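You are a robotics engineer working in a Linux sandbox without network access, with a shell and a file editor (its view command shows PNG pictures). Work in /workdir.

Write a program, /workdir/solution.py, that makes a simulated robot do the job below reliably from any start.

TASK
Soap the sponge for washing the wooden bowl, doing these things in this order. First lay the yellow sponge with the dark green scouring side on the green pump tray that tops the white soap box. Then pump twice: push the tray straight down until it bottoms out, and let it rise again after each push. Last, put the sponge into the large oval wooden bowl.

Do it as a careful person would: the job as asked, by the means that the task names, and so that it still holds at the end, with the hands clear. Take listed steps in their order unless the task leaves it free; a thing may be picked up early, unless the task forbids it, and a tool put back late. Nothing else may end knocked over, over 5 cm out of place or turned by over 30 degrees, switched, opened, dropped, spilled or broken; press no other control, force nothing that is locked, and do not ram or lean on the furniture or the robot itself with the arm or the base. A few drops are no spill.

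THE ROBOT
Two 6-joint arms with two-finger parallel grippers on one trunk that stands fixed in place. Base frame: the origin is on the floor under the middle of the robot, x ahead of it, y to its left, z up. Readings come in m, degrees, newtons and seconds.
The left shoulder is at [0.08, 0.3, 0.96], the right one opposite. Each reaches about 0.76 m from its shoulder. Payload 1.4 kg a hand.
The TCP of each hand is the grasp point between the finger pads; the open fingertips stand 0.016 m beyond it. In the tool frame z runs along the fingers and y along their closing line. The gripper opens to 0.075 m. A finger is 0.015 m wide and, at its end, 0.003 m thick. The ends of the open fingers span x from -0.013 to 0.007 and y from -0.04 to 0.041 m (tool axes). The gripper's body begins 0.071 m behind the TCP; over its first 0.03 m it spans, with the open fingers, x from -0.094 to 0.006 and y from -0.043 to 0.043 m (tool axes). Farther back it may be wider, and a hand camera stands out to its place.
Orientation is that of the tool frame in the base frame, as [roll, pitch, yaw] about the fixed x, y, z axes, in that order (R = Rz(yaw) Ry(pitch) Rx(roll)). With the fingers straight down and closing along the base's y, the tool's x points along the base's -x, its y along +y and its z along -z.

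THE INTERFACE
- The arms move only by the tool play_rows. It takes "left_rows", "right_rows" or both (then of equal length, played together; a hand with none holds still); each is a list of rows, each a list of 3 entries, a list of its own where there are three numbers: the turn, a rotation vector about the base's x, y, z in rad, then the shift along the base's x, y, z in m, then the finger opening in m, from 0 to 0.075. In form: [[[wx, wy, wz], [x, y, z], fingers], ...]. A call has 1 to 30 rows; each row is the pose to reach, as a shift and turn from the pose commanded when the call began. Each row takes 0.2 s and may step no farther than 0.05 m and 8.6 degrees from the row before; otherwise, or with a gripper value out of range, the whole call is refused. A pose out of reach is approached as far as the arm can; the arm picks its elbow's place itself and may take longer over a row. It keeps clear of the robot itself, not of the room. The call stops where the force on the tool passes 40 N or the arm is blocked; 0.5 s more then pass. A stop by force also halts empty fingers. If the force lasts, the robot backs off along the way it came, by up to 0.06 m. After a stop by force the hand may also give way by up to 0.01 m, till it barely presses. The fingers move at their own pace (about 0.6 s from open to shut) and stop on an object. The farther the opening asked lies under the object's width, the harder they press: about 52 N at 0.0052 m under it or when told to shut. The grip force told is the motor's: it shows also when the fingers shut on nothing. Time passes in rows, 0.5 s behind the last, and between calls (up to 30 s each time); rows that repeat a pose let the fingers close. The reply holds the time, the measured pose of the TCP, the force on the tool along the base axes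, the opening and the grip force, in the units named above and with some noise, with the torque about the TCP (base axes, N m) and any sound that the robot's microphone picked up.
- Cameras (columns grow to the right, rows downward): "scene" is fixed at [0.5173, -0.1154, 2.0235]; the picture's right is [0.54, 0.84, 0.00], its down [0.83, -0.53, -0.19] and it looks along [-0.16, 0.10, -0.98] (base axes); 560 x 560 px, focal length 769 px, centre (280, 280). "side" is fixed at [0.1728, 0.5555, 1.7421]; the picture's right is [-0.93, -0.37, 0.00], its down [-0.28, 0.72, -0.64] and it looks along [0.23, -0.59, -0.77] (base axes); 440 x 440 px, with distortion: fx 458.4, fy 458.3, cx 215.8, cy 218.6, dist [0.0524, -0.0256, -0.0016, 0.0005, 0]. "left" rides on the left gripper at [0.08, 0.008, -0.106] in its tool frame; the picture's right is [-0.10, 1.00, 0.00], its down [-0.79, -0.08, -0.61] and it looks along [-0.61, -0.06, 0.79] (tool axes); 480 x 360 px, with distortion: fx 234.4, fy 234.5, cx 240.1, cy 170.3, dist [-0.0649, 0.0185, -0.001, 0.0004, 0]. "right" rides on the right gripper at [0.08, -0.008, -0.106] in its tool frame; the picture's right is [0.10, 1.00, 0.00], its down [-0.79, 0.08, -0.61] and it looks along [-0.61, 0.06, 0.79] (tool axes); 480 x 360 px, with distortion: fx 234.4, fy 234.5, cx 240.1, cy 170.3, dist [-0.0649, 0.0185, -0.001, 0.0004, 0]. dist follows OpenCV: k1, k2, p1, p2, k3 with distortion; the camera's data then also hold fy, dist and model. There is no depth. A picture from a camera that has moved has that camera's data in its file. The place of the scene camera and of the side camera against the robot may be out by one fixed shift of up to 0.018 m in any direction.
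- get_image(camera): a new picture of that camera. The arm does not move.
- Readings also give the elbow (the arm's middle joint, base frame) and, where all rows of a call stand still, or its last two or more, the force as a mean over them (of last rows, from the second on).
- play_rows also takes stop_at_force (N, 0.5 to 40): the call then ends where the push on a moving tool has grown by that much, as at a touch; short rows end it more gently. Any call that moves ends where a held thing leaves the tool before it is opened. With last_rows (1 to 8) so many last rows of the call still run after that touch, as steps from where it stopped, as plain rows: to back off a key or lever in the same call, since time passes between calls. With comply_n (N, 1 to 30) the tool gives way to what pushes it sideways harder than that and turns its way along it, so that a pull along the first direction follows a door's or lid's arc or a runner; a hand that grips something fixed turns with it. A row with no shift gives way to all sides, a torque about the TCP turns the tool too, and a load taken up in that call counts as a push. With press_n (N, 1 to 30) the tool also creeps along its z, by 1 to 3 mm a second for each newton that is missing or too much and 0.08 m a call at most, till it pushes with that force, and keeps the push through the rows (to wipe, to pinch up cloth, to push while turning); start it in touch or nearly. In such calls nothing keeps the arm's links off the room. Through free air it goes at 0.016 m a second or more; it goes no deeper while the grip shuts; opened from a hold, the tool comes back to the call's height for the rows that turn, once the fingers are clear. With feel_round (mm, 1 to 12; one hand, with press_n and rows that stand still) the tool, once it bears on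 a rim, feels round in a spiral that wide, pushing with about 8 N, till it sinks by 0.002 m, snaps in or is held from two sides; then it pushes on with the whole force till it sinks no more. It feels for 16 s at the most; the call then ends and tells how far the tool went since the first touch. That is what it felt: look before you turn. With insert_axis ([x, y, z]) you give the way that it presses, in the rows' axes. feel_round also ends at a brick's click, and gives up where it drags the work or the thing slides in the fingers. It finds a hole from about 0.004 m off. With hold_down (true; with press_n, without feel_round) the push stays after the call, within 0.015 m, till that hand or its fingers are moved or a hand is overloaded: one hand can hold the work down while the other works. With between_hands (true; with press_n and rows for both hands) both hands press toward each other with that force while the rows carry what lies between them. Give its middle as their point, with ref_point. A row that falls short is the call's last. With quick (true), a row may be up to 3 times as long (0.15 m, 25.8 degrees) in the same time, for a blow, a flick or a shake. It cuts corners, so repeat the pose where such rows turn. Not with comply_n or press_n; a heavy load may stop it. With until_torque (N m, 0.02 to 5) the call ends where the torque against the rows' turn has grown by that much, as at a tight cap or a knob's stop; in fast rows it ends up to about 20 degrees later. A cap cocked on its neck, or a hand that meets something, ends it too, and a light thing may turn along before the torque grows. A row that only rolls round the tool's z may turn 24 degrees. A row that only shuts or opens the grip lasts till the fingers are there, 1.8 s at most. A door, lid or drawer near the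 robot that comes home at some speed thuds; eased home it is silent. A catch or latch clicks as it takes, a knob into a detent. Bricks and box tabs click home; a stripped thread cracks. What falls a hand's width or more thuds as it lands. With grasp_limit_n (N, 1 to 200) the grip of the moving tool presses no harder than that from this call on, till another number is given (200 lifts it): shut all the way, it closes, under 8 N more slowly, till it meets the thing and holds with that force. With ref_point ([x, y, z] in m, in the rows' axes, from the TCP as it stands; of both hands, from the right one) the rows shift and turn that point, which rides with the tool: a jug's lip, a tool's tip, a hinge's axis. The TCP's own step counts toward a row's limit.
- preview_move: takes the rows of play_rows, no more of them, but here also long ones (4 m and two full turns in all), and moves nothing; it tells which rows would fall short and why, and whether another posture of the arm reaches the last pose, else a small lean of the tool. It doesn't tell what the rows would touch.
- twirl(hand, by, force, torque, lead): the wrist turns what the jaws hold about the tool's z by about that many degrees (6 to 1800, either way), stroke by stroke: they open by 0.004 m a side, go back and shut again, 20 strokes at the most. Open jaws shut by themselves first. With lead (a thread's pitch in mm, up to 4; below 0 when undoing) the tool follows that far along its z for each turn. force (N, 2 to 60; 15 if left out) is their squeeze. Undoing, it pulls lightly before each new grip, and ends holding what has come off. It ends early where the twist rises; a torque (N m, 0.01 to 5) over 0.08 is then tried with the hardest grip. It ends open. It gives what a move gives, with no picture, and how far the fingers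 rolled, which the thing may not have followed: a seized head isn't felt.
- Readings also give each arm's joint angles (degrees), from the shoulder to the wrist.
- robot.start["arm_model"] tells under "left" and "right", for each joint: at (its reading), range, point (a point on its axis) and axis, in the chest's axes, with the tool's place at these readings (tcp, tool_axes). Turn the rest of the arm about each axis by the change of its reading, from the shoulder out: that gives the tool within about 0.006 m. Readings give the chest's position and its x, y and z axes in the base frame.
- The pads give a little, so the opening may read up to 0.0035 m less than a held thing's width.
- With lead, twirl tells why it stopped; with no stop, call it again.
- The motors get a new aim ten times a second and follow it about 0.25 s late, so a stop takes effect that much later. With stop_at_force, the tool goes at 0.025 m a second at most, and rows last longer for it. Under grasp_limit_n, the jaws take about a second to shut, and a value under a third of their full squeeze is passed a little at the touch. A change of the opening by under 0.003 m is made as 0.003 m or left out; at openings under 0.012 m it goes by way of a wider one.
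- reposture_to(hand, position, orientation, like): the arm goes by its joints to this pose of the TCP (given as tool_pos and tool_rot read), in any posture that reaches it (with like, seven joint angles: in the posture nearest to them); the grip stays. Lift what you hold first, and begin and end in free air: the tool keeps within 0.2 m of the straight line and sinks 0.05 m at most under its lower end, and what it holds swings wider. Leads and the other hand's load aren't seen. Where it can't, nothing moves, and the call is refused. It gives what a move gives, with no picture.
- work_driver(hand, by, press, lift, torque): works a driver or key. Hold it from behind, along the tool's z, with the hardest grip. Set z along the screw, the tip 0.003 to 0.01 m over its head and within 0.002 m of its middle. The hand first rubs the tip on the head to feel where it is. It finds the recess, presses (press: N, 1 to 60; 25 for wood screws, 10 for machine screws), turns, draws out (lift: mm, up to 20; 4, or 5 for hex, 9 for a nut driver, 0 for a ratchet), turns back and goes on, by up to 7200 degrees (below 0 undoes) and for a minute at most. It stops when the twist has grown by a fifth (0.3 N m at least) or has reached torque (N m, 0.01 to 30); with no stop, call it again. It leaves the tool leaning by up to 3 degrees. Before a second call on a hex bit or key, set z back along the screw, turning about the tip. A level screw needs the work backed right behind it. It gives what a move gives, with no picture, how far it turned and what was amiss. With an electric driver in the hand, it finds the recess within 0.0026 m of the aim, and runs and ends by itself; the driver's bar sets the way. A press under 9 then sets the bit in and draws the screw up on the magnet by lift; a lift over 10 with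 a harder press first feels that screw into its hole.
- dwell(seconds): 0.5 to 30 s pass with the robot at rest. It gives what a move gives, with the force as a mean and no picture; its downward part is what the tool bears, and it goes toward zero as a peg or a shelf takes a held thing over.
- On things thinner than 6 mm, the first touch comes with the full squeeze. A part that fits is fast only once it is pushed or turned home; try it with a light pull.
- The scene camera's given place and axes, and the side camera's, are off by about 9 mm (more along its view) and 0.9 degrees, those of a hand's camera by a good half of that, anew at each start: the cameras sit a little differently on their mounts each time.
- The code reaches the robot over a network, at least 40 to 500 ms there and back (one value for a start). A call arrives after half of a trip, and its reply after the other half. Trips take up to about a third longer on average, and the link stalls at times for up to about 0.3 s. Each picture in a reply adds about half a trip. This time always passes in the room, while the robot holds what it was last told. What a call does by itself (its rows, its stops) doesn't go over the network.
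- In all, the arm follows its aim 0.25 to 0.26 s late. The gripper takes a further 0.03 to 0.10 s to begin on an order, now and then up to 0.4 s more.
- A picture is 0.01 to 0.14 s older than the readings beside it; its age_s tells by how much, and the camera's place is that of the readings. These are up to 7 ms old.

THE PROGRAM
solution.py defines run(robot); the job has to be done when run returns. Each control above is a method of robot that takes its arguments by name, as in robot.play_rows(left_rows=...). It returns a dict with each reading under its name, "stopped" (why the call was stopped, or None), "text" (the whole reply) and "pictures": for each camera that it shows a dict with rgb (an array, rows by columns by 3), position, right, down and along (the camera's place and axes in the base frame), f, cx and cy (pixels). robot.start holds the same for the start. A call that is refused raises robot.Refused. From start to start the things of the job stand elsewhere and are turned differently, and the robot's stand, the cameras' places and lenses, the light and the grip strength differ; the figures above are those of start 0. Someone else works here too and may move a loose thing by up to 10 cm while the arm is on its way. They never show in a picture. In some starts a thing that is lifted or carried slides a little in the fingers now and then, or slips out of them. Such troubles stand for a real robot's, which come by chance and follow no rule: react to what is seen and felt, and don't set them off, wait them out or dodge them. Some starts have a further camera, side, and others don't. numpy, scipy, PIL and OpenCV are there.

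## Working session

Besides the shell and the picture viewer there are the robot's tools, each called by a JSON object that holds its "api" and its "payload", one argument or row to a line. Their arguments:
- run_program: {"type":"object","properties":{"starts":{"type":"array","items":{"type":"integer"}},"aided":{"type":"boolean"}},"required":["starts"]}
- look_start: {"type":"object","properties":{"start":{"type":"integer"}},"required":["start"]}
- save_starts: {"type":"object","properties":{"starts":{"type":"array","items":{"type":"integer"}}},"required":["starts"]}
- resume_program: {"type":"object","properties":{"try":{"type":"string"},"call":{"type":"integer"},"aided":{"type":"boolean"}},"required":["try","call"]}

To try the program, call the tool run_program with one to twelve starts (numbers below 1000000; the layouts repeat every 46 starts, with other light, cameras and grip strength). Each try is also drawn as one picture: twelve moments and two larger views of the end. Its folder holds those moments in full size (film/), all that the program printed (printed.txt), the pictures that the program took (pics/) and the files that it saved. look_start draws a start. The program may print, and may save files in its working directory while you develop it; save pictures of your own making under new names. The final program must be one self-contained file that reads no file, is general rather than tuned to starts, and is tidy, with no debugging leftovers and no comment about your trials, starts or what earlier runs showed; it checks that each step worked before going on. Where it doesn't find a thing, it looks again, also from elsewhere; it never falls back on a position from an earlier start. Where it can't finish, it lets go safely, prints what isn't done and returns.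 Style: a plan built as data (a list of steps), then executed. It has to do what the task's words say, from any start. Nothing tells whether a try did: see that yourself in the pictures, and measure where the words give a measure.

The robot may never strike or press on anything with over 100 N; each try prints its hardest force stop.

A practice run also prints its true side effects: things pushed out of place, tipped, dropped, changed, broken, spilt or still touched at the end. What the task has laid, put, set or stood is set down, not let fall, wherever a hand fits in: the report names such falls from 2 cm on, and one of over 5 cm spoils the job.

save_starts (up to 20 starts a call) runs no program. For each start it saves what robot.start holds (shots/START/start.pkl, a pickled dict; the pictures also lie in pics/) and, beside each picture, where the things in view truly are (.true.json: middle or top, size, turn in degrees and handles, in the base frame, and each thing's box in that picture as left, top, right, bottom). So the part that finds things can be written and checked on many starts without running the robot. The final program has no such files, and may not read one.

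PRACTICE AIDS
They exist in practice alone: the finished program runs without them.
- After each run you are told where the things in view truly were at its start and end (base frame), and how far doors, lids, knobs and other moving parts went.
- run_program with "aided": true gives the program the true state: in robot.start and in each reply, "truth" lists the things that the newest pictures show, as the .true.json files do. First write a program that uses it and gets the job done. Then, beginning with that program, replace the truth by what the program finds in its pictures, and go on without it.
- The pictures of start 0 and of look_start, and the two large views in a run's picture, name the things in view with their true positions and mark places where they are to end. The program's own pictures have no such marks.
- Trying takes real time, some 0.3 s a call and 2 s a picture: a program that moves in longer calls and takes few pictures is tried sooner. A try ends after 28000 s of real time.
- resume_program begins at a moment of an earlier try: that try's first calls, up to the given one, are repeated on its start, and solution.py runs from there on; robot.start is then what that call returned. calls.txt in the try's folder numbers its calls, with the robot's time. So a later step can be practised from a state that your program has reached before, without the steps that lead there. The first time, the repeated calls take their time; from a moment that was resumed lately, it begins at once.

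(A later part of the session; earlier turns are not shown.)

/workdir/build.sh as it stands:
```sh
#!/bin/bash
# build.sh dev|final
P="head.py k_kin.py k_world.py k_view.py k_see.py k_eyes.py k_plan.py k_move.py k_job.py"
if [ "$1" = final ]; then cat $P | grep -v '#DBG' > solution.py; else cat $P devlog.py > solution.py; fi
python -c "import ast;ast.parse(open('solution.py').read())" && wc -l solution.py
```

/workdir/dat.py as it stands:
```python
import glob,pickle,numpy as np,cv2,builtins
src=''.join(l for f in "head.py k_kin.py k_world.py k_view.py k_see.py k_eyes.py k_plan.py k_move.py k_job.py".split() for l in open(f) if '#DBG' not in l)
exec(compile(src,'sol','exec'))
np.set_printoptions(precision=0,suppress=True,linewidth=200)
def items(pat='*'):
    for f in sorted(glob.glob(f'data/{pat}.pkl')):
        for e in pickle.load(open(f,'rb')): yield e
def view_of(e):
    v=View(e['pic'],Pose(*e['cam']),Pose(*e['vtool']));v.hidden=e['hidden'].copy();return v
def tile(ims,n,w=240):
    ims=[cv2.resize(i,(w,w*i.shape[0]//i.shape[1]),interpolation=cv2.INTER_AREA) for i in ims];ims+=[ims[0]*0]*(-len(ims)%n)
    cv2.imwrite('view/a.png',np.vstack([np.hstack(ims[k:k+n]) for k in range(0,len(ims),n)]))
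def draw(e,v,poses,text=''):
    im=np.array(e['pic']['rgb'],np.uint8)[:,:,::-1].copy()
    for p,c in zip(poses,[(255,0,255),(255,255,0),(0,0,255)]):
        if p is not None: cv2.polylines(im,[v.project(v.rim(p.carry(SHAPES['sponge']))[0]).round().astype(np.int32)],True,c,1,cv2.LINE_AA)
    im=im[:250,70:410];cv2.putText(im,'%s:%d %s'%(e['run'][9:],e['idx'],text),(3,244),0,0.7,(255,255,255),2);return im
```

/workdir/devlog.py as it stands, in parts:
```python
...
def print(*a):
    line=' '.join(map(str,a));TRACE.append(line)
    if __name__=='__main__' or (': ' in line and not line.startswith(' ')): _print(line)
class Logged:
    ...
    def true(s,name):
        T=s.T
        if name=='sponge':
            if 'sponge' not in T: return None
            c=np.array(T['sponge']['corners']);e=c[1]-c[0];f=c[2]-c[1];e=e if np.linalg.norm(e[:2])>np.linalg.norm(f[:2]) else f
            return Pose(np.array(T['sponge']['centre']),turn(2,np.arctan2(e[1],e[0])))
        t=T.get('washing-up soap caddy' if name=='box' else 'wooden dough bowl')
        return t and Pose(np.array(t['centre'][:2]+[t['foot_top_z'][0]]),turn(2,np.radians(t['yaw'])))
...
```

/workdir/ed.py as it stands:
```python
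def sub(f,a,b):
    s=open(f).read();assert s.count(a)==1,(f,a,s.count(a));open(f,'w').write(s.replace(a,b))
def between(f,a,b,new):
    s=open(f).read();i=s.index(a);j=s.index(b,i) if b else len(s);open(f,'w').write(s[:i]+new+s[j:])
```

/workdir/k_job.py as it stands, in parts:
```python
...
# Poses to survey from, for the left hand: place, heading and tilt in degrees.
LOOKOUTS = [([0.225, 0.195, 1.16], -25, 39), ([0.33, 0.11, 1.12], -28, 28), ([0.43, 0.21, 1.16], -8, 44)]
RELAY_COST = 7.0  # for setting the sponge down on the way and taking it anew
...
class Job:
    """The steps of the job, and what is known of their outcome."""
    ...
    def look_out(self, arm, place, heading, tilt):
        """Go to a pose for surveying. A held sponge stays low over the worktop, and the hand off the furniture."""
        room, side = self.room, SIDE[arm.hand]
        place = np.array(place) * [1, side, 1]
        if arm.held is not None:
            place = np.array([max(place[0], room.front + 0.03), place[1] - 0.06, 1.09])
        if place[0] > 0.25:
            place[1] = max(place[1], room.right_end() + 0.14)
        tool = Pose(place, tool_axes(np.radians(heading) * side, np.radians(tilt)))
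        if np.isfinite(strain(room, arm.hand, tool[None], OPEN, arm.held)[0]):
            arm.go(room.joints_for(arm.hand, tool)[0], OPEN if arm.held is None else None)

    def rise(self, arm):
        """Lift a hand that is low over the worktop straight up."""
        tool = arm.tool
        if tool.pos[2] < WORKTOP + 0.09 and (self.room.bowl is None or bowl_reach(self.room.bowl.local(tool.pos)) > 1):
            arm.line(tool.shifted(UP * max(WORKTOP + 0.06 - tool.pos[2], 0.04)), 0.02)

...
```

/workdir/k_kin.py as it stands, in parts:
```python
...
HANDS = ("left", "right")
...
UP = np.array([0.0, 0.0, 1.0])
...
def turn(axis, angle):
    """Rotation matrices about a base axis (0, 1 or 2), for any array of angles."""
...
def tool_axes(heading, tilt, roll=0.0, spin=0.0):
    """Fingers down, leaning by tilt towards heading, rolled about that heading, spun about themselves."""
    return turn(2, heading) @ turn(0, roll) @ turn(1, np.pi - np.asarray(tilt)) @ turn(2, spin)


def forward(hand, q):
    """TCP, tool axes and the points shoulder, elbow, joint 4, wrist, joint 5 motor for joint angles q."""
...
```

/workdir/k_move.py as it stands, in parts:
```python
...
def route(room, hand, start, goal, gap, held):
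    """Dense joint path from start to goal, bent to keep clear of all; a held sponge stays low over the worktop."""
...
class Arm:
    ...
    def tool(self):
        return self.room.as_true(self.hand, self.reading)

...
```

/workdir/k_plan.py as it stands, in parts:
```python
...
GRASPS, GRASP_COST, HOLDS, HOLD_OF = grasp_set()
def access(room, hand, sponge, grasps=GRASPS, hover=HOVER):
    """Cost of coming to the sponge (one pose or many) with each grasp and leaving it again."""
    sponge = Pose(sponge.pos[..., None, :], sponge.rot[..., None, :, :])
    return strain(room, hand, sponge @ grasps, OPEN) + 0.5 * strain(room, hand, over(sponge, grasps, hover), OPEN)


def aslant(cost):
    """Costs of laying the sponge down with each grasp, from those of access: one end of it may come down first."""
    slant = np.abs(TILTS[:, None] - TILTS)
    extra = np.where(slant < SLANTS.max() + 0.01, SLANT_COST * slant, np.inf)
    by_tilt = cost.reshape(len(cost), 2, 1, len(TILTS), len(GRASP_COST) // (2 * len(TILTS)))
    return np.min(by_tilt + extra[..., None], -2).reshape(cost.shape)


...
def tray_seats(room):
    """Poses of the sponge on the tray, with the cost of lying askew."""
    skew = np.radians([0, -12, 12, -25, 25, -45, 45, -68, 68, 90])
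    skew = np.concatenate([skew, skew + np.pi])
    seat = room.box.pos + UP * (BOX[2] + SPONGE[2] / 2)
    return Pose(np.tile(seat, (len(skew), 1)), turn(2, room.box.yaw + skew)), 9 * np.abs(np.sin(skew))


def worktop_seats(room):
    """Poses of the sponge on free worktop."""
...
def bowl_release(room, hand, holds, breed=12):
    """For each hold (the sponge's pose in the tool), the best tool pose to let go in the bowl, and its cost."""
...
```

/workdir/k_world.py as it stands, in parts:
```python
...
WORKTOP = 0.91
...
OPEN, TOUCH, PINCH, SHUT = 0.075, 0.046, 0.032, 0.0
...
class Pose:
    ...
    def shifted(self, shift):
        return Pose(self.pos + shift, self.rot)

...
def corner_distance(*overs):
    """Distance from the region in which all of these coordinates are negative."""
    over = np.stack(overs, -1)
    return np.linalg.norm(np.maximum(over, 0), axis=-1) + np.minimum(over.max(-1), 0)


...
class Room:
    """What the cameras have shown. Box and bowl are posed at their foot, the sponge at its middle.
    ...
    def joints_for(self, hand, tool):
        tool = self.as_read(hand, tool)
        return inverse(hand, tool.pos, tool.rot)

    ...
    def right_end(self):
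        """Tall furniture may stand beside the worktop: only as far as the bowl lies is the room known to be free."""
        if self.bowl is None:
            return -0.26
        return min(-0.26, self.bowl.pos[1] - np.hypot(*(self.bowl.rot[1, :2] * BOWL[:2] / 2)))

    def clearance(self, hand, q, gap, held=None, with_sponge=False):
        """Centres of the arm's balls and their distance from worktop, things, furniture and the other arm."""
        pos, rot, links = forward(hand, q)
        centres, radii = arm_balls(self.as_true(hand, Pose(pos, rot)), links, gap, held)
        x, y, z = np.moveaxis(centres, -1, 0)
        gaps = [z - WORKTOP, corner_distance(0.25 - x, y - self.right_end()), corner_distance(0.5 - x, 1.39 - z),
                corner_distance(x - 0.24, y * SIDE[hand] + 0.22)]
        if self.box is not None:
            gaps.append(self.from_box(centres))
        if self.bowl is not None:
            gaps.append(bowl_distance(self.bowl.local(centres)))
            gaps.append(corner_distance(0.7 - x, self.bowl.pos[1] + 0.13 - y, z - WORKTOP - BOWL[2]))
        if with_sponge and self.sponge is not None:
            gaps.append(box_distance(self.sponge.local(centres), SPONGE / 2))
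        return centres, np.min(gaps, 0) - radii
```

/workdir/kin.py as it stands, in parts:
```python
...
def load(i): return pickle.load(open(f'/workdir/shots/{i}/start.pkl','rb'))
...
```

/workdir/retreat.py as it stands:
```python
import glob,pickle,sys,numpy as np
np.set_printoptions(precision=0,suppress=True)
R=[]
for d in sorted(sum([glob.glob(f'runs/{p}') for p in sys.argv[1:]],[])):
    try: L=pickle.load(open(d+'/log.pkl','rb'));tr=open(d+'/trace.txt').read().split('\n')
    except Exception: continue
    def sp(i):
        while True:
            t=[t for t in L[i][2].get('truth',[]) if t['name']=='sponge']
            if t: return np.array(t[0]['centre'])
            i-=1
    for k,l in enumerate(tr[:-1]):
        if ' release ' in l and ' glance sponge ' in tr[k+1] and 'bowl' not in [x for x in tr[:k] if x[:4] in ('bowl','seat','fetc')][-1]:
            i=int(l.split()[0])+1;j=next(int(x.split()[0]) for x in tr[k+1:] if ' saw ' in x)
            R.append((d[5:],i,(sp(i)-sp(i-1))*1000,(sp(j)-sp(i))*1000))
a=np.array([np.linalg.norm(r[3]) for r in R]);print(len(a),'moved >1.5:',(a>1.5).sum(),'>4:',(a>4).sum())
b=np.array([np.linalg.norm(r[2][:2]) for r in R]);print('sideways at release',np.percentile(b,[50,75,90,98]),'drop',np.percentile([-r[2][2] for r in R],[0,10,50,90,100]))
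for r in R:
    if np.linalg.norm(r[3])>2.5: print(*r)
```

View /workdir/view/a.png

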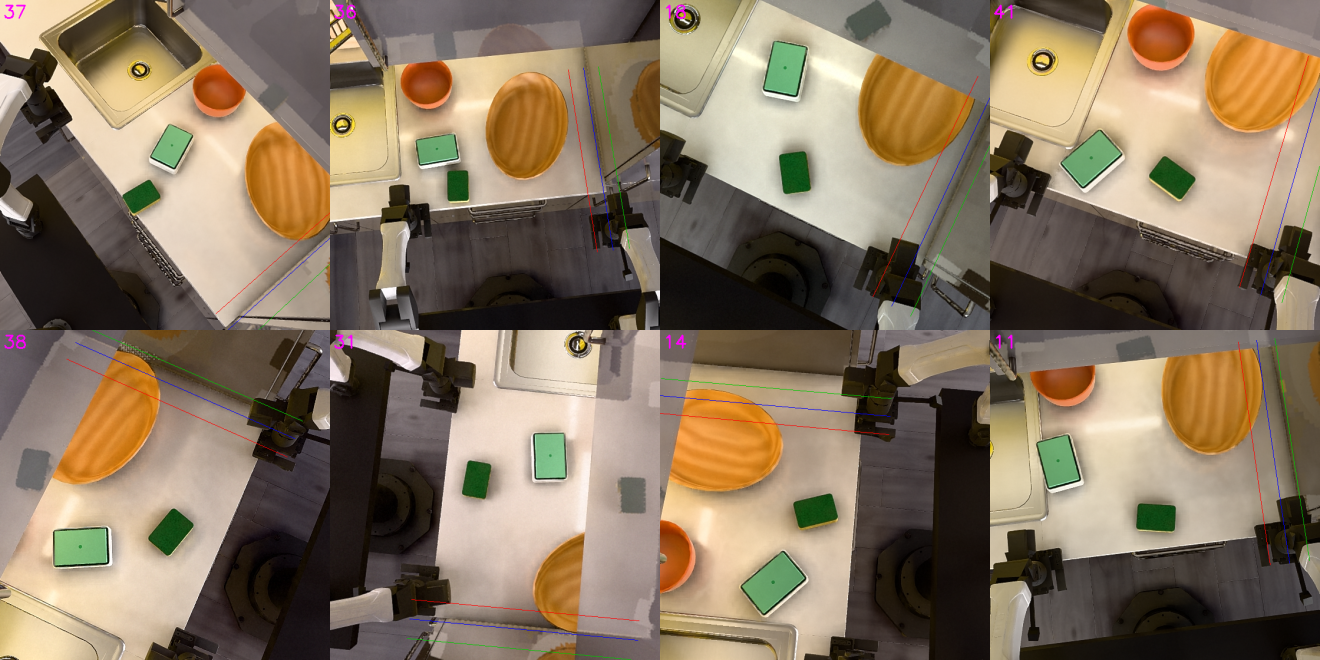

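```bash
cd /workdir && export OMP_NUM_THREADS=1 && cat > t.py <<'EOF'
from ed import *
sub('k_world.py','corner_distance(0.25 - x, y - self.right_end())','corner_distance(0.28 - x, y - self.right_end())')
sub('k_job.py','([0.225, 0.195, 1.16], -25, 39), ([0.33, 0.11, 1.12], -28, 28)','([0.24, 0.205, 1.16], -25, 39), ([0.33, 0.11, 1.12], -28, 28)')
sub('k_job.py','if place[0] > 0.25:','if place[0] > 0.28:')
sub('k_job.py','max(place[0], room.front + 0.03)','max(place[0], room.front + 0.02)')
EOF
python t.py && ./build.sh dev && cat > plantest2.py <<'EOF'
import dat,json,sys
from dat import *
np.set_printoptions(precision=3)
def truth(n):
    T={}
    for f in glob.glob(f'shots/{n}/pics/*.true.json'):
        j=json.load(open(f));j=j if isinstance(j,list) else j.get('things',j)
        for t in j: T[t['name']]=t
    r=Room();c=np.array(T['sponge']['corners']);e=c[1]-c[0];f=c[2]-c[1];e=e if np.linalg.norm(e[:2])>np.linalg.norm(f[:2]) else f
    r.sponge=Pose(np.array(T['sponge']['centre']),turn(2,np.arctan2(e[1],e[0])))
    for k,nm in(('box','washing-up soap caddy'),('bowl','wooden dough bowl')): setattr(r,k,Pose(np.array(T[nm]['centre'][:2]+[0.91]),turn(2,np.radians(T[nm]['yaw']))))
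    r.front=min(r.sponge.pos[0],r.box.pos[0],0.44);r.left=max(r.sponge.pos[1],r.box.pos[1]);return r
def plan(room,sponge,goal):
    start={h:access(room,h,sponge)+GRASP_COST for h in HANDS};direct={h:start[h]+goal[h] for h in HANDS}
    seats=worktop_seats(room);there={h:access(room,h,seats) for h in HANDS}
    onward=np.min([np.min(there[h]+GRASP_COST+goal[h],1) for h in HANDS],0)
    relay=min((start[h]+aslant(there[h])+onward[:,None]+RELAY_COST).min(initial=np.inf) for h in HANDS)
    h=min(HANDS,key=lambda h:direct[h].min());return '%s %.1f t%.0f relay %.1f'%(h[0],direct[h].min(),np.degrees(np.arccos(-GRASPS.rot[direct[h].argmin(),2,2])),relay),h,direct[h].argmin()
if __name__=='__main__':
  for n in map(int,sys.argv[1:]):
    room=truth(n);seats,askew=tray_seats(room)
    bg={h:bowl_release(room,h,HOLDS)[1][HOLD_OF] for h in HANDS}
    onward=np.min([access(room,h,seats)+GRASP_COST+bg[h] for h in HANDS],(0,2));ask=askew+np.minimum(onward-min(onward.min(),99),RELAY_COST)
    tg={h:np.min(aslant(access(room,h,seats))+ask[:,None],0) for h in HANDS}
    a,h,g=plan(room,room.sponge,tg);k=(aslant(access(room,h,seats))[:,g]+ask).argmin()
    print(n,'end %.2f'%room.right_end(),a,'| seat',k,'|',plan(room,seats[k],bg)[0],flush=True)
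EOF
cat > t.py <<'EOF'
from dat import *
np.set_printoptions(precision=3)
st=strain
def strain(room,hand,tool,gap,held=None):
    q=room.joints_for(hand,tool[0])[0];c=st(room,hand,tool,gap,held)
    print(hand,held is not None,room.front,tool.pos[0],np.degrees(q).round(),round(room.clearance(hand,q,gap,held)[1].min(),3),c);return c
import dat;dat.strain=strain
class A:
    def go(s,q,gap): pass
j=Job.__new__(Job);room=j.room=Room()
for hand in ['right']:
    for held,front in((None,0.35),(HOLDS[40],0.33),(HOLDS[40],0.45)):
        a=A();a.hand=hand;a.held=held;room.front=front
        for lo in LOOKOUTS: j.look_out(a,*lo)
EOF
python t.py; (python plantest2.py $(seq 0 22) > /tmp/p1 &  python plantest2.py $(seq 23 45) > /tmp/p2; wait); cat /tmp/p1 /tmp/p2
```

```text
1801 solution.py
right False 0.35 [ 0.24  -0.205  1.16 ] [ 29. -24.  81.  84.   3.   3.] 0.008 [0.92]
right False 0.35 [ 0.33 -0.11  1.12] [36.  6. 64. 82.  4.  7.] 0.058 [0.276]
right False 0.35 [ 0.43 -0.12  1.16] [30. 15. 49. 74. 15. 17.] 0.037 [0.002]
right True 0.33 [ 0.35 -0.12  1.09] [34. -6. 89. 59.  5.  7.] 0.041 [0.]
right True 0.33 [ 0.35 -0.12  1.09] [32.  4. 74. 74.  2.  4.] 0.045 [0.]
right True 0.33 [ 0.43 -0.12  1.09] [30.  5. 79. 54. 15. 17.] 0.037 [0.]
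right True 0.45 [ 0.47 -0.12  1.09] [23. 18. 62. 61. -1. -1.] 0.021 [0.]
right True 0.45 [ 0.47 -0.12  1.09] [23. 39. 24. 90. -2. -4.] 0.01 [inf]
right True 0.45 [ 0.47 -0.12  1.09] [27. 13. 70. 54. 13. 14.] 0.03 [0.]
0 end -0.29 r 0.4 t40 relay 7.5 | seat 10 | r 16.3 t50 relay 20.3
1 end -0.30 r 12.0 t40 relay 14.4 | seat 16 | r 19.7 t60 relay 20.3
2 end -0.32 l inf t61 relay inf | seat 10 | r 21.2 t50 relay 20.7
3 end -0.36 l inf t61 relay inf | seat 19 | l 30.4 t50 relay 9.8
4 end -0.33 l 0.4 t40 relay 7.6 | seat 10 | r 2.7 t50 relay 9.9
5 end -0.35 l 8.9 t21 relay 14.2 | seat 0 | l inf t61 relay 18.3
6 end -0.30 l 3.0 t40 relay 10.0 | seat 0 | r 31.6 t60 relay 21.0
7 end -0.31 l 7.2 t30 relay 14.3 | seat 0 | r 25.7 t50 relay 18.8
8 end -0.31 r 4.1 t40 relay 11.1 | seat 10 | r 18.4 t50 relay 23.1
9 end -0.34 r 1.4 t40 relay 7.6 | seat 10 | r 1.1 t40 relay 8.1
10 end -0.41 r 9.0 t40 relay 13.9 | seat 4 | r 17.7 t60 relay 20.5
11 end -0.29 l 7.5 t40 relay 14.6 | seat 0 | l 42.6 t40 relay 20.4
12 end -0.40 l inf t61 relay inf | seat 10 | l inf t61 relay 31.9
13 end -0.34 l inf t61 relay inf | seat 9 | l 35.1 t40 relay 16.9
14 end -0.28 l 3.6 t40 relay 10.5 | seat 10 | r 12.6 t50 relay 21.9
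15 end -0.38 l 9.8 t40 relay 11.4 | seat 13 | r 20.0 t41 relay 19.1
16 end -0.36 r 10.3 t40 relay 12.9 | seat 4 | r 31.6 t60 relay 20.2
17 end -0.42 l 5.3 t31 relay 9.5 | seat 0 | r 3.2 t50 relay 10.9
18 end -0.26 l 4.9 t40 relay 12.0 | seat 1 | l 45.5 t50 relay 27.2
19 end -0.39 r 10.1 t40 relay 12.2 | seat 2 | r 10.6 t60 relay 13.2
20 end -0.31 l 7.1 t40 relay 14.2 | seat 6 | r 6.2 t60 relay 8.7
21 end -0.49 r 2.5 t40 relay 9.3 | seat 11 | r 10.8 t40 relay 18.1
22 end -0.45 l 0.4 t30 relay 7.6 | seat 10 | r 24.3 t30 relay 29.1
23 end -0.37 r 9.2 t40 relay 17.0 | seat 1 | r 13.1 t60 relay 24.5
24 end -0.35 l 7.4 t40 relay 14.7 | seat 0 | l 26.5 t40 relay 7.8
25 end -0.38 r 7.8 t40 relay 14.9 | seat 3 | r 2.8 t50 relay 12.1
26 end -0.38 r 6.6 t40 relay 9.3 | seat 2 | r 30.1 t60 relay 18.7
27 end -0.35 r 7.1 t40 relay 11.5 | seat 4 | r 37.5 t50 relay 28.3
28 end -0.41 l inf t61 relay 18.4 | seat 14 | r 8.6 t60 relay 11.1
29 end -0.31 r 12.3 t40 relay 14.5 | seat 7 | r 25.6 t60 relay 22.2
30 end -0.38 r 2.5 t40 relay 9.5 | seat 10 | r 5.5 t50 relay 14.2
31 end -0.29 l 15.8 t40 relay 23.1 | seat 4 | l inf t61 relay 30.3
32 end -0.33 l 7.5 t40 relay 14.5 | seat 0 | l inf t61 relay 18.9
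33 end -0.35 l 8.9 t40 relay 15.2 | seat 5 | r 25.1 t60 relay 19.8
34 end -0.32 r 2.5 t40 relay 9.5 | seat 0 | r 12.6 t50 relay 22.1
35 end -0.38 r 7.0 t40 relay 13.5 | seat 13 | r 8.9 t50 relay 19.0
36 end -0.26 l 10.8 t40 relay 17.9 | seat 6 | l 23.0 t50 relay 17.6
37 end -0.26 l 4.6 t40 relay 11.6 | seat 4 | l 18.7 t30 relay 17.7
38 end -0.27 l 14.0 t41 relay 13.8 | seat 3 | l 46.3 t50 relay 21.5
39 end -0.37 l 7.3 t30 relay 14.5 | seat 10 | l 28.3 t30 relay 8.0
40 end -0.34 l 7.4 t40 relay 14.4 | seat 0 | l inf t61 relay 23.3
41 end -0.27 r 10.9 t40 relay 13.9 | seat 8 | l 31.6 t40 relay 30.1
42 end -0.30 r 4.2 t40 relay 8.1 | seat 0 | r 6.9 t50 relay 13.4
43 end -0.40 l 1.8 t40 relay 8.9 | seat 0 | r 2.3 t50 relay 9.1
44 end -0.44 l 4.0 t30 relay 11.7 | seat 3 | r 12.2 t40 relay 18.7
45 end -0.45 l 13.3 t40 relay 16.3 | seat 7 | r 16.2 t50 relay 19.2
```

```bash
cd /workdir && export OMP_NUM_THREADS=1 && cat > t.py <<'EOF'
from ed import *
sub('k_job.py','([0.24, 0.205, 1.16], -25, 39)','([0.23, 0.205, 1.17], -25, 38)')
between('k_job.py','''        tool = Pose(place, tool_axes(np.radians(heading) * side''','''    def rise(''','''        q = room.joints_for(arm.hand, Pose(place, tool_axes(np.radians(heading) * side, np.radians(tilt))))[0]
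        if room.clearance(arm.hand, q, OPEN, arm.held)[1].min() > -0.005:
            arm.go(q, OPEN if arm.held is None else None)

''')
EOF
python t.py && ./build.sh dev && sed -n '/def look_out/,/def rise/p' k_job.py && cat > t.py <<'EOF'
from dat import *
for n in range(0,46,3):
    s=pickle.load(open(f'shots/{n}/start.pkl','rb'))
    class Rb: start=s
    j=Job(Rb);o=[]
    for h,a in j.arms.items():
        t=a.tool;t=t.shifted(UP*max(WORKTOP+0.06-t.pos[2],0.04)) if t.pos[2]<WORKTOP+0.09 else t
        q0=j.room.joints_for(h,t)[0]
        def go(q,gap):
            p=route(j.room,h,q0,q,OPEN,None);pos=forward(h,p)[0];o.append('%s xmax %.3f ymin %.3f'%(h[0],pos[:,0].max(),pos[:,1].min()))
        a.go=go;j.look_out(a,*LOOKOUTS[0])
    print(n,s['right_tool_pos'],o)
print(pickle.load(open(f'shots/37/start.pkl','rb'))['right_tool_pos'])
EOF
python t.py; python retreat.py '034_*'; grep -h "leg " runs/034_*/trace.txt | awk '{k=$2; s=$6<0?-$6:$6; n[k]++; o[k]+=$4; m[k]+=s; if(s>x[k])x[k]=s} END{for(k in n) print k,n[k],o[k]/n[k],m[k]/n[k],x[k]}' | sort -n; grep -h "caught" runs/034_*/trace.txt | tr '\n' ' '
```

```text
1801 solution.py
    def look_out(self, arm, place, heading, tilt):
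        """Go to a pose for surveying. A held sponge stays low over the worktop, and the hand off the furniture."""
        room, side = self.room, SIDE[arm.hand]
        place = np.array(place) * [1, side, 1]
        if arm.held is not None:
            place = np.array([max(place[0], room.front + 0.02), place[1] - 0.06, 1.09])
        if place[0] > 0.28:
            place[1] = max(place[1], room.right_end() + 0.14)
        q = room.joints_for(arm.hand, Pose(place, tool_axes(np.radians(heading) * side, np.radians(tilt))))[0]
        if room.clearance(arm.hand, q, OPEN, arm.held)[1].min() > -0.005:
            arm.go(q, OPEN if arm.held is None else None)

    def rise(self, arm):
0 [0.3083, -0.3026, 0.8846] ['l xmax 0.307 ymin 0.205', 'r xmax 0.308 ymin -0.303']
3 [0.3062, -0.2979, 0.8844] ['l xmax 0.308 ymin 0.205', 'r xmax 0.306 ymin -0.298']
6 [0.3058, -0.3004, 0.884] ['l xmax 0.303 ymin 0.205', 'r xmax 0.306 ymin -0.300']
9 [0.3085, -0.3, 1.0357] ['l xmax 0.309 ymin 0.205', 'r xmax 0.309 ymin -0.300']
12 [0.3065, -0.2996, 0.8844] ['l xmax 0.306 ymin 0.205', 'r xmax 0.306 ymin -0.300']
15 [0.3077, -0.3026, 0.8847] ['l xmax 0.307 ymin 0.205', 'r xmax 0.308 ymin -0.303']
18 [0.3001, -0.2443, 0.8842] ['l xmax 0.307 ymin 0.205', 'r xmax 0.311 ymin -0.244']
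21 [0.2371, -0.4626, 1.0341] ['l xmax 0.309 ymin 0.205', 'r xmax 0.237 ymin -0.463']
24 [0.3068, -0.3, 1.0339] ['l xmax 0.309 ymin 0.205', 'r xmax 0.307 ymin -0.300']
27 [0.3061, -0.2977, 0.8845] ['l xmax 0.307 ymin 0.205', 'r xmax 0.306 ymin -0.298']
30 [0.3031, -0.298, 0.8847] ['l xmax 0.305 ymin 0.205', 'r xmax 0.303 ymin -0.298']
33 [0.3082, -0.2996, 1.0337] ['l xmax 0.303 ymin 0.205', 'r xmax 0.308 ymin -0.300']
36 [0.3067, -0.3, 0.8845] ['l xmax 0.397 ymin 0.205', 'r xmax 0.307 ymin -0.300']
39 [0.307, -0.2982, 0.8846] ['l xmax 0.302 ymin 0.205', 'r xmax 0.307 ymin -0.298']
42 [0.4976, -0.2971, 1.0346] ['l xmax 0.306 ymin 0.205', 'r xmax 0.498 ymin -0.297']
45 [0.3026, -0.2985, 0.8843] ['l xmax 0.307 ymin 0.205', 'r xmax 0.303 ymin -0.298']
[0.2397, -0.4619, 1.1491]
18 moved >1.5: 0 >4: 0
sideways at release [2. 4. 5. 7.] drop [ 3.  4. 11. 17. 23.]
0: 18 -0.222222 0.522222 1.8
8: 18 1.27778 0.677778 1.9
16: 18 14.1111 1.04444 2.7
24: 18 22.8333 0.733333 1.6
33: 18 32.5 0.533333 1.7
45: 18 44.8889 0.805556 2.6
60: 18 62.1667 1.73889 9.4
  caught 0   caught 0   caught 0   caught 0   caught 0   caught 0   caught 0   caught 0   caught 0   caught 0   caught 0   caught 0   caught 0   caught 0   caught 0   caught 0   caught 0   caught 0 
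```

{"api": "run_program", "payload": {
  "starts": [81,83,95,97,98,99,100,101,102,103,104,105],
  "aided": true
}}

```text
start 81: the program ran to its end; ended at 250 s after 135 calls; force stops 0; side effects: none; picture: runs/035_start81/film.png
truly, at the start (base frame, m): sponge middle [0.435, -0.066, 0.926]; washing-up soap caddy middle [0.545, -0.033, 0.93], turned -93.0 degrees; soap caddy tray middle [0.545, -0.033, 0.954], slid to -0.0 (shut 0.0, open 0.008); wooden dough bowl middle [0.742, -0.262, 0.962], turned -179.0 degrees; linen top drawer middle [0.603, -0.156, 0.755], slid to 0.0 (shut 0.0, open 0.43); sink cupboard right door middle [0.409, 0.301, 0.512], turned to 0.0 degrees (shut 0.0, open 105.0)
truly, at the end (base frame, m): sponge middle [0.667, -0.273, 0.951]; washing-up soap caddy middle [0.545, -0.033, 0.93], turned -93.0 degrees; soap caddy tray middle [0.545, -0.033, 0.954], slid to -0.0 (shut 0.0, open 0.008); wooden dough bowl middle [0.74, -0.261, 0.962], turned -177.0 degrees
truly, parts that move: soap caddy tray slides from 0 (shut) to 8 (open) mm: -0 at the start, -0 to 8 on the way, -0 at the end; linen top drawer slides from 0 (shut) to 430 (open) mm: 0 at the start, 0 to 0 on the way, 0 at the end; sink cupboard right door turns from 0 (shut) to 105 (open) degrees: 0 at the start, 0 to 0 on the way, 0 at the end; second splashback socket switch turns from -7 (shut) to 7 (open) degrees: 7 at the start, 7 to 7 on the way, 7 at the end; splashback socket switch turns from -7 (shut) to 7 (open) degrees: -7 at the start, -7 to -7 on the way, -7 at the end
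put the sponge into the bowl: the sponge is not to be seen where it was
Done: the sponge is soaped and lies in the bowl.
tray peaks [8.0, 8.0, 2.0]

start 83: the program ran to its end; ended at 238 s after 138 calls; force stops 0; side effects: none; picture: runs/035_start83/film.png
truly, at the start (base frame, m): sponge middle [0.363, 0.15, 0.926]; washing-up soap caddy middle [0.525, 0.213, 0.93], turned -156.0 degrees; soap caddy tray middle [0.525, 0.213, 0.954], slid to -0.0 (shut 0.0, open 0.008); wooden dough bowl middle [0.701, -0.078, 0.962], turned -126.0 degrees; fridge door middle [0.369, -0.567, 1.456], turned to 0.0 degrees (shut 0.0, open 105.0)
truly, at the end (base frame, m): sponge middle [0.653, -0.104, 0.969]; washing-up soap caddy middle [0.525, 0.213, 0.93], turned -156.0 degrees; soap caddy tray middle [0.525, 0.213, 0.954], slid to -0.0 (shut 0.0, open 0.008); wooden dough bowl middle [0.701, -0.078, 0.962], turned -126.0 degrees
truly, parts that move: soap caddy tray slides from 0 (shut) to 8 (open) mm: -0 at the start, -0 to 8 on the way, -0 at the end; fridge door turns from 0 (shut) to 105 (open) degrees: 0 at the start, 0 to 0 on the way, 0 at the end; linen top drawer slides from 0 (shut) to 430 (open) mm: 0 at the start, 0 to 0 on the way, 0 at the end; kitchen tap lever turns from 0 (shut) to 48 (open) degrees: -0 at the start, -0 to -0 on the way, -0 at the end; splashback socket switch turns from -7 (shut) to 7 (open) degrees: -7 at the start, -7 to -7 on the way, -7 at the end; second splashback socket switch turns from -7 (shut) to 7 (open) degrees: 7 at the start, 7 to 7 on the way, 7 at the end
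Done: the sponge is soaped and lies in the bowl.
tray peaks [8.0, 8.0, 2.9]

start 95: the program ran to its end; ended at 254 s after 134 calls; force stops 0; side effects: none; picture: runs/035_start95/film.png
truly, at the start (base frame, m): sponge middle [0.574, -0.012, 0.926]; washing-up soap caddy middle [0.534, 0.143, 0.93], turned -161.0 degrees; soap caddy tray middle [0.534, 0.143, 0.954], slid to -0.0 (shut 0.0, open 0.008); wooden dough bowl middle [0.645, -0.238, 0.962], turned -7.0 degrees; linen top drawer middle [0.603, -0.106, 0.755], slid to 0.0 (shut 0.0, open 0.43); sink cupboard right door middle [0.409, 0.351, 0.512], turned to 0.0 degrees (shut 0.0, open 105.0)
truly, at the end (base frame, m): sponge middle [0.598, -0.23, 0.943]; washing-up soap caddy middle [0.534, 0.143, 0.93], turned -161.0 degrees; soap caddy tray middle [0.534, 0.143, 0.954], slid to -0.0 (shut 0.0, open 0.008); wooden dough bowl middle [0.645, -0.238, 0.962], turned -7.0 degrees
truly, parts that move: soap caddy tray slides from 0 (shut) to 8 (open) mm: -0 at the start, -0 to 8 on the way, -0 at the end; linen top drawer slides from 0 (shut) to 430 (open) mm: 0 at the start, 0 to 0 on the way, 0 at the end; sink cupboard right door turns from 0 (shut) to 105 (open) degrees: 0 at the start, 0 to 0 on the way, 0 at the end; linen middle drawer slides from 0 (shut) to 430 (open) mm: 0 at the start, 0 to 0 on the way, 0 at the end; kitchen tap lever turns from 0 (shut) to 48 (open) degrees: -0 at the start, -0 to -0 on the way, -0 at the end; second splashback socket switch turns from -7 (shut) to 7 (open) degrees: 7 at the start, 7 to 7 on the way, 7 at the end
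Done: the sponge is soaped and lies in the bowl.
tray peaks [8.0, 8.0]

start 97: the program ran to its end; ended at 218 s after 145 calls; force stops 0; side effects: none; picture: runs/035_start97/film.png
truly, at the start (base frame, m): sponge middle [0.419, 0.062, 0.926]; washing-up soap caddy middle [0.458, 0.204, 0.93], turned 154.0 degrees; soap caddy tray middle [0.458, 0.204, 0.954], slid to -0.0 (shut 0.0, open 0.008); wooden dough bowl middle [0.767, -0.188, 0.962], turned 110.0 degrees; linen top drawer middle [0.553, -0.056, 0.755], slid to 0.0 (shut 0.0, open 0.43)
truly, at the end (base frame, m): sponge middle [0.753, -0.157, 0.969]; washing-up soap caddy middle [0.458, 0.204, 0.93], turned 154.0 degrees; soap caddy tray middle [0.458, 0.204, 0.954], slid to -0.0 (shut 0.0, open 0.008); wooden dough bowl middle [0.767, -0.188, 0.962], turned 110.0 degrees
truly, parts that move: soap caddy tray slides from 0 (shut) to 8 (open) mm: -0 at the start, -0 to 8 on the way, -0 at the end; linen top drawer slides from 0 (shut) to 430 (open) mm: 0 at the start, 0 to 0 on the way, 0 at the end; second splashback socket switch turns from -7 (shut) to 7 (open) degrees: 7 at the start, 7 to 7 on the way, 7 at the end; splashback socket switch turns from -7 (shut) to 7 (open) degrees: -7 at the start, -7 to -7 on the way, -7 at the end
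Done: the sponge is soaped and lies in the bowl.
tray peaks [8.0, 8.0, 2.6]

start 98: the program ran to its end; ended at 280 s after 159 calls; force stops 0; side effects: none; picture: runs/035_start98/film.png
truly, at the start (base frame, m): sponge middle [0.437, -0.034, 0.926]; washing-up soap caddy middle [0.514, 0.14, 0.93], turned -169.0 degrees; soap caddy tray middle [0.514, 0.14, 0.954], slid to -0.0 (shut 0.0, open 0.008); wooden dough bowl middle [0.784, -0.155, 0.962], turned -136.0 degrees; linen top drawer middle [0.603, -0.106, 0.755], slid to 0.0 (shut 0.0, open 0.43); sink cupboard right door middle [0.409, 0.351, 0.512], turned to 0.0 degrees (shut 0.0, open 105.0)
truly, at the end (base frame, m): sponge middle [0.752, -0.179, 0.969]; washing-up soap caddy middle [0.452, 0.085, 0.93], turned -165.0 degrees; soap caddy tray middle [0.452, 0.085, 0.954], slid to -0.0 (shut 0.0, open 0.008); wooden dough bowl middle [0.784, -0.155, 0.962], turned -136.0 degrees
truly, parts that move: soap caddy tray slides from 0 (shut) to 8 (open) mm: -0 at the start, -0 to 8 on the way, -0 at the end; linen top drawer slides from 0 (shut) to 430 (open) mm: 0 at the start, 0 to 0 on the way, 0 at the end; sink cupboard right door turns from 0 (shut) to 105 (open) degrees: 0 at the start, 0 to 0 on the way, 0 at the end; second splashback socket switch turns from -7 (shut) to 7 (open) degrees: 7 at the start, 7 to 7 on the way, 7 at the end; splashback socket switch turns from -7 (shut) to 7 (open) degrees: -7 at the start, -7 to -7 on the way, -7 at the end
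Done: the sponge is soaped and lies in the bowl.
tray peaks [8.0, 8.0]

start 99: the program ran to its end; ended at 203 s after 113 calls; force stops 0; side effects: none; picture: runs/035_start99/film.png
truly, at the start (base frame, m): sponge middle [0.414, -0.064, 0.926]; washing-up soap caddy middle [0.459, 0.089, 0.93], turned 171.0 degrees; soap caddy tray middle [0.459, 0.089, 0.954], slid to -0.0 (shut 0.0, open 0.008); wooden dough bowl middle [0.786, -0.183, 0.962], turned -26.0 degrees; linen top drawer middle [0.603, -0.106, 0.755], slid to 0.0 (shut 0.0, open 0.43); sink cupboard right door middle [0.409, 0.351, 0.512], turned to 0.0 degrees (shut 0.0, open 105.0)
truly, at the end (base frame, m): sponge middle [0.75, -0.159, 0.969]; washing-up soap caddy middle [0.459, 0.089, 0.93], turned 171.0 degrees; soap caddy tray middle [0.459, 0.089, 0.954], slid to -0.0 (shut 0.0, open 0.008); wooden dough bowl middle [0.786, -0.183, 0.962], turned -26.0 degrees
truly, parts that move: soap caddy tray slides from 0 (shut) to 8 (open) mm: -0 at the start, -0 to 8 on the way, -0 at the end; linen top drawer slides from 0 (shut) to 430 (open) mm: 0 at the start, 0 to 0 on the way, 0 at the end; sink cupboard right door turns from 0 (shut) to 105 (open) degrees: 0 at the start, 0 to 0 on the way, 0 at the end; second splashback socket switch turns from -7 (shut) to 7 (open) degrees: 7 at the start, 7 to 7 on the way, 7 at the end; splashback socket switch turns from -7 (shut) to 7 (open) degrees: -7 at the start, -7 to -7 on the way, -7 at the end
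Done: the sponge is soaped and lies in the bowl.
tray peaks [8.0, 8.0]

start 100: the program ran to its end; ended at 218 s after 127 calls; force stops 0; side effects: none; picture: runs/035_start100/film.png
truly, at the start (base frame, m): sponge middle [0.421, -0.05, 0.926]; washing-up soap caddy middle [0.543, 0.074, 0.93], turned 61.0 degrees; soap caddy tray middle [0.543, 0.074, 0.954], slid to -0.0 (shut 0.0, open 0.008); wooden dough bowl middle [0.766, -0.192, 0.962], turned -171.0 degrees; linen top drawer middle [0.603, -0.106, 0.755], slid to 0.0 (shut 0.0, open 0.43); sink cupboard right door middle [0.409, 0.351, 0.512], turned to 0.0 degrees (shut 0.0, open 105.0)
truly, at the end (base frame, m): sponge middle [0.72, -0.167, 0.953]; washing-up soap caddy middle [0.543, 0.074, 0.93], turned 61.0 degrees; soap caddy tray middle [0.543, 0.074, 0.954], slid to -0.0 (shut 0.0, open 0.008); wooden dough bowl middle [0.765, -0.192, 0.962], turned -170.0 degrees
truly, parts that move: soap caddy tray slides from 0 (shut) to 8 (open) mm: -0 at the start, -0 to 8 on the way, -0 at the end; linen top drawer slides from 0 (shut) to 430 (open) mm: 0 at the start, 0 to 0 on the way, 0 at the end; sink cupboard right door turns from 0 (shut) to 105 (open) degrees: 0 at the start, 0 to 0 on the way, 0 at the end; second splashback socket switch turns from -7 (shut) to 7 (open) degrees: 7 at the start, 7 to 7 on the way, 7 at the end; splashback socket switch turns from -7 (shut) to 7 (open) degrees: -7 at the start, -7 to -7 on the way, -7 at the end
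Done: the sponge is soaped and lies in the bowl.
tray peaks [8.0, 8.0, 2.8]

start 101: the program ran to its end; ended at 214 s after 119 calls; force stops 0; side effects: none; picture: runs/035_start101/film.png
truly, at the start (base frame, m): sponge middle [0.417, 0.016, 0.926]; washing-up soap caddy middle [0.386, 0.159, 0.93], turned 61.0 degrees; soap caddy tray middle [0.386, 0.159, 0.954], slid to -0.0 (shut 0.0, open 0.008); wooden dough bowl middle [0.608, -0.223, 0.962], turned 170.0 degrees; linen top drawer middle [0.553, -0.056, 0.755], slid to 0.0 (shut 0.0, open 0.43)
truly, at the end (base frame, m): sponge middle [0.545, -0.231, 0.95]; washing-up soap caddy middle [0.386, 0.159, 0.93], turned 60.0 degrees; soap caddy tray middle [0.386, 0.159, 0.954], slid to -0.0 (shut 0.0, open 0.008); wooden dough bowl middle [0.608, -0.223, 0.962], turned 170.0 degrees
truly, parts that move: soap caddy tray slides from 0 (shut) to 8 (open) mm: -0 at the start, -0 to 8 on the way, -0 at the end; linen top drawer slides from 0 (shut) to 430 (open) mm: 0 at the start, 0 to 0 on the way, 0 at the end; linen middle drawer slides from 0 (shut) to 430 (open) mm: 0 at the start, 0 to 0 on the way, 0 at the end; second splashback socket switch turns from -7 (shut) to 7 (open) degrees: 7 at the start, 7 to 7 on the way, 7 at the end; splashback socket switch turns from -7 (shut) to 7 (open) degrees: -7 at the start, -7 to -7 on the way, -7 at the end
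Done: the sponge is soaped and lies in the bowl.
tray peaks [8.0, 8.0]

start 102: the program ran to its end; ended at 318 s after 201 calls; force stops 0; side effects: sponge was let fall 3 cm into its place; picture: runs/035_start102/film.png
truly, at the start (base frame, m): sponge middle [0.517, -0.069, 0.926]; washing-up soap caddy middle [0.618, 0.08, 0.93], turned 171.0 degrees; soap caddy tray middle [0.618, 0.08, 0.954], slid to -0.0 (shut 0.0, open 0.008); wooden dough bowl middle [0.731, -0.236, 0.962], turned 88.0 degrees; linen top drawer middle [0.603, -0.106, 0.755], slid to 0.0 (shut 0.0, open 0.43); sink cupboard right door middle [0.409, 0.351, 0.512], turned to 0.0 degrees (shut 0.0, open 105.0)
truly, at the end (base frame, m): sponge middle [0.746, -0.249, 0.942]; washing-up soap caddy middle [0.618, 0.08, 0.93], turned 171.0 degrees; soap caddy tray middle [0.618, 0.08, 0.954], slid to -0.0 (shut 0.0, open 0.008); wooden dough bowl middle [0.731, -0.236, 0.962], turned 88.0 degrees
truly, parts that move: soap caddy tray slides from 0 (shut) to 8 (open) mm: -0 at the start, -0 to 8 on the way, -0 at the end; linen top drawer slides from 0 (shut) to 430 (open) mm: 0 at the start, 0 to 0 on the way, 0 at the end; sink cupboard right door turns from 0 (shut) to 105 (open) degrees: 0 at the start, 0 to 0 on the way, 0 at the end; linen middle drawer slides from 0 (shut) to 430 (open) mm: 0 at the start, 0 to 0 on the way, 0 at the end; kitchen tap lever turns from 0 (shut) to 48 (open) degrees: -0 at the start, -0 to -0 on the way, -0 at the end; splashback socket switch turns from -7 (shut) to 7 (open) degrees: -7 at the start, -7 to -7 on the way, -7 at the end; second splashback socket switch turns from -7 (shut) to 7 (open) degrees: 7 at the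 start, 7 to 7 on the way, 7 at the end
Done: the sponge is soaped and lies in the bowl.
tray peaks [8.0, 8.0]

start 103: the program ran to its end; ended at 295 s after 168 calls; force stops 0; side effects: none; picture: runs/035_start103/film.png
truly, at the start (base frame, m): sponge middle [0.449, 0.004, 0.926]; washing-up soap caddy middle [0.614, 0.227, 0.932], turned 9.0 degrees; soap caddy tray middle [0.614, 0.227, 0.956], slid to -0.0 (shut 0.0, open 0.008); wooden dough bowl middle [0.74, -0.166, 0.962], turned 168.0 degrees; sink cupboard right door middle [0.409, 0.401, 0.512], turned to 0.0 degrees (shut 0.0, open 105.0); linen top drawer middle [0.603, -0.056, 0.755], slid to 0.0 (shut 0.0, open 0.43)
truly, at the end (base frame, m): sponge middle [0.683, -0.166, 0.969]; washing-up soap caddy middle [0.565, 0.205, 0.93], turned 12.0 degrees; soap caddy tray middle [0.565, 0.205, 0.954], slid to -0.0 (shut 0.0, open 0.008); wooden dough bowl middle [0.74, -0.166, 0.962], turned 168.0 degrees
truly, parts that move: soap caddy tray slides from 0 (shut) to 8 (open) mm: -0 at the start, -0 to 8 on the way, -0 at the end; sink cupboard right door turns from 0 (shut) to 105 (open) degrees: 0 at the start, 0 to 0 on the way, 0 at the end; linen top drawer slides from 0 (shut) to 430 (open) mm: 0 at the start, 0 to 0 on the way, 0 at the end; kitchen tap lever turns from 0 (shut) to 48 (open) degrees: -0 at the start, -0 to -0 on the way, -0 at the end; splashback socket switch turns from -7 (shut) to 7 (open) degrees: -7 at the start, -7 to -7 on the way, -7 at the end; linen middle drawer slides from 0 (shut) to 430 (open) mm: 0 at the start, 0 to 0 on the way, 0 at the end; second splashback socket switch turns from -7 (shut) to 7 (open) degrees: 7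 at the start, 7 to 7 on the way, 7 at the end
Done: the sponge is soaped and lies in the bowl.
tray peaks [8.0, 8.0, 2.5]

start 104: the program ran to its end; ended at 264 s after 167 calls; force stops 0; side effects: none; picture: runs/035_start104/film.png
truly, at the start (base frame, m): sponge middle [0.573, -0.012, 0.926]; washing-up soap caddy middle [0.552, 0.157, 0.932], turned -77.0 degrees; soap caddy tray middle [0.552, 0.156, 0.955], slid to -0.0 (shut 0.0, open 0.008); wooden dough bowl middle [0.811, -0.234, 0.962], turned -78.0 degrees; linen top drawer middle [0.603, -0.106, 0.755], slid to 0.0 (shut 0.0, open 0.43); sink cupboard right door middle [0.409, 0.351, 0.512], turned to 0.0 degrees (shut 0.0, open 105.0)
truly, at the end (base frame, m): sponge middle [0.799, -0.212, 0.969]; washing-up soap caddy middle [0.552, 0.156, 0.932], turned -77.0 degrees; soap caddy tray middle [0.552, 0.156, 0.955], slid to -0.0 (shut 0.0, open 0.008); wooden dough bowl middle [0.81, -0.234, 0.962], turned -77.0 degrees
truly, parts that move: soap caddy tray slides from 0 (shut) to 8 (open) mm: -0 at the start, -0 to 8 on the way, -0 at the end; linen top drawer slides from 0 (shut) to 430 (open) mm: 0 at the start, 0 to 0 on the way, 0 at the end; sink cupboard right door turns from 0 (shut) to 105 (open) degrees: 0 at the start, 0 to 0 on the way, 0 at the end; kitchen tap lever turns from 0 (shut) to 48 (open) degrees: -0 at the start, -0 to -0 on the way, -0 at the end; linen middle drawer slides from 0 (shut) to 430 (open) mm: 0 at the start, 0 to 0 on the way, 0 at the end; second splashback socket switch turns from -7 (shut) to 7 (open) degrees: 7 at the start, 7 to 7 on the way, 7 at the end; splashback socket switch turns from -7 (shut) to 7 (open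) degrees: -7 at the start, -7 to -7 on the way, -7 at the end
Done: the sponge is soaped and lies in the bowl.
tray peaks [8.0, 8.0, 2.6]

start 105: the program ran to its end; ended at 301 s after 174 calls; force stops 0; side effects: none; picture: runs/035_start105/film.png
truly, at the start (base frame, m): sponge middle [0.579, 0.028, 0.926]; washing-up soap caddy middle [0.56, 0.201, 0.93], turned 13.0 degrees; soap caddy tray middle [0.56, 0.201, 0.954], slid to -0.0 (shut 0.0, open 0.008); wooden dough bowl middle [0.732, -0.227, 0.962], turned 176.0 degrees; linen top drawer middle [0.553, -0.056, 0.755], slid to 0.0 (shut 0.0, open 0.43)
truly, at the end (base frame, m): sponge middle [0.69, -0.193, 0.949]; washing-up soap caddy middle [0.56, 0.201, 0.93], turned 13.0 degrees; soap caddy tray middle [0.56, 0.201, 0.954], slid to -0.0 (shut 0.0, open 0.008); wooden dough bowl middle [0.732, -0.227, 0.962], turned 176.0 degrees
truly, parts that move: soap caddy tray slides from 0 (shut) to 8 (open) mm: -0 at the start, -0 to 8 on the way, -0 at the end; linen top drawer slides from 0 (shut) to 430 (open) mm: 0 at the start, 0 to 0 on the way, 0 at the end; splashback socket switch turns from -7 (shut) to 7 (open) degrees: -7 at the start, -7 to -7 on the way, -7 at the end; second splashback socket switch turns from -7 (shut) to 7 (open) degrees: 7 at the start, 7 to 7 on the way, 7 at the end; kitchen tap lever turns from 0 (shut) to 48 (open) degrees: -0 at the start, -0 to -0 on the way, -0 at the end; linen middle drawer slides from 0 (shut) to 430 (open) mm: 0 at the start, 0 to 0 on the way, 0 at the end
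lay the sponge on the tray: the tray cannot be reached with this grasp
Done: the sponge is soaped and lies in the bowl.
tray peaks [8.0, 8.0]
```

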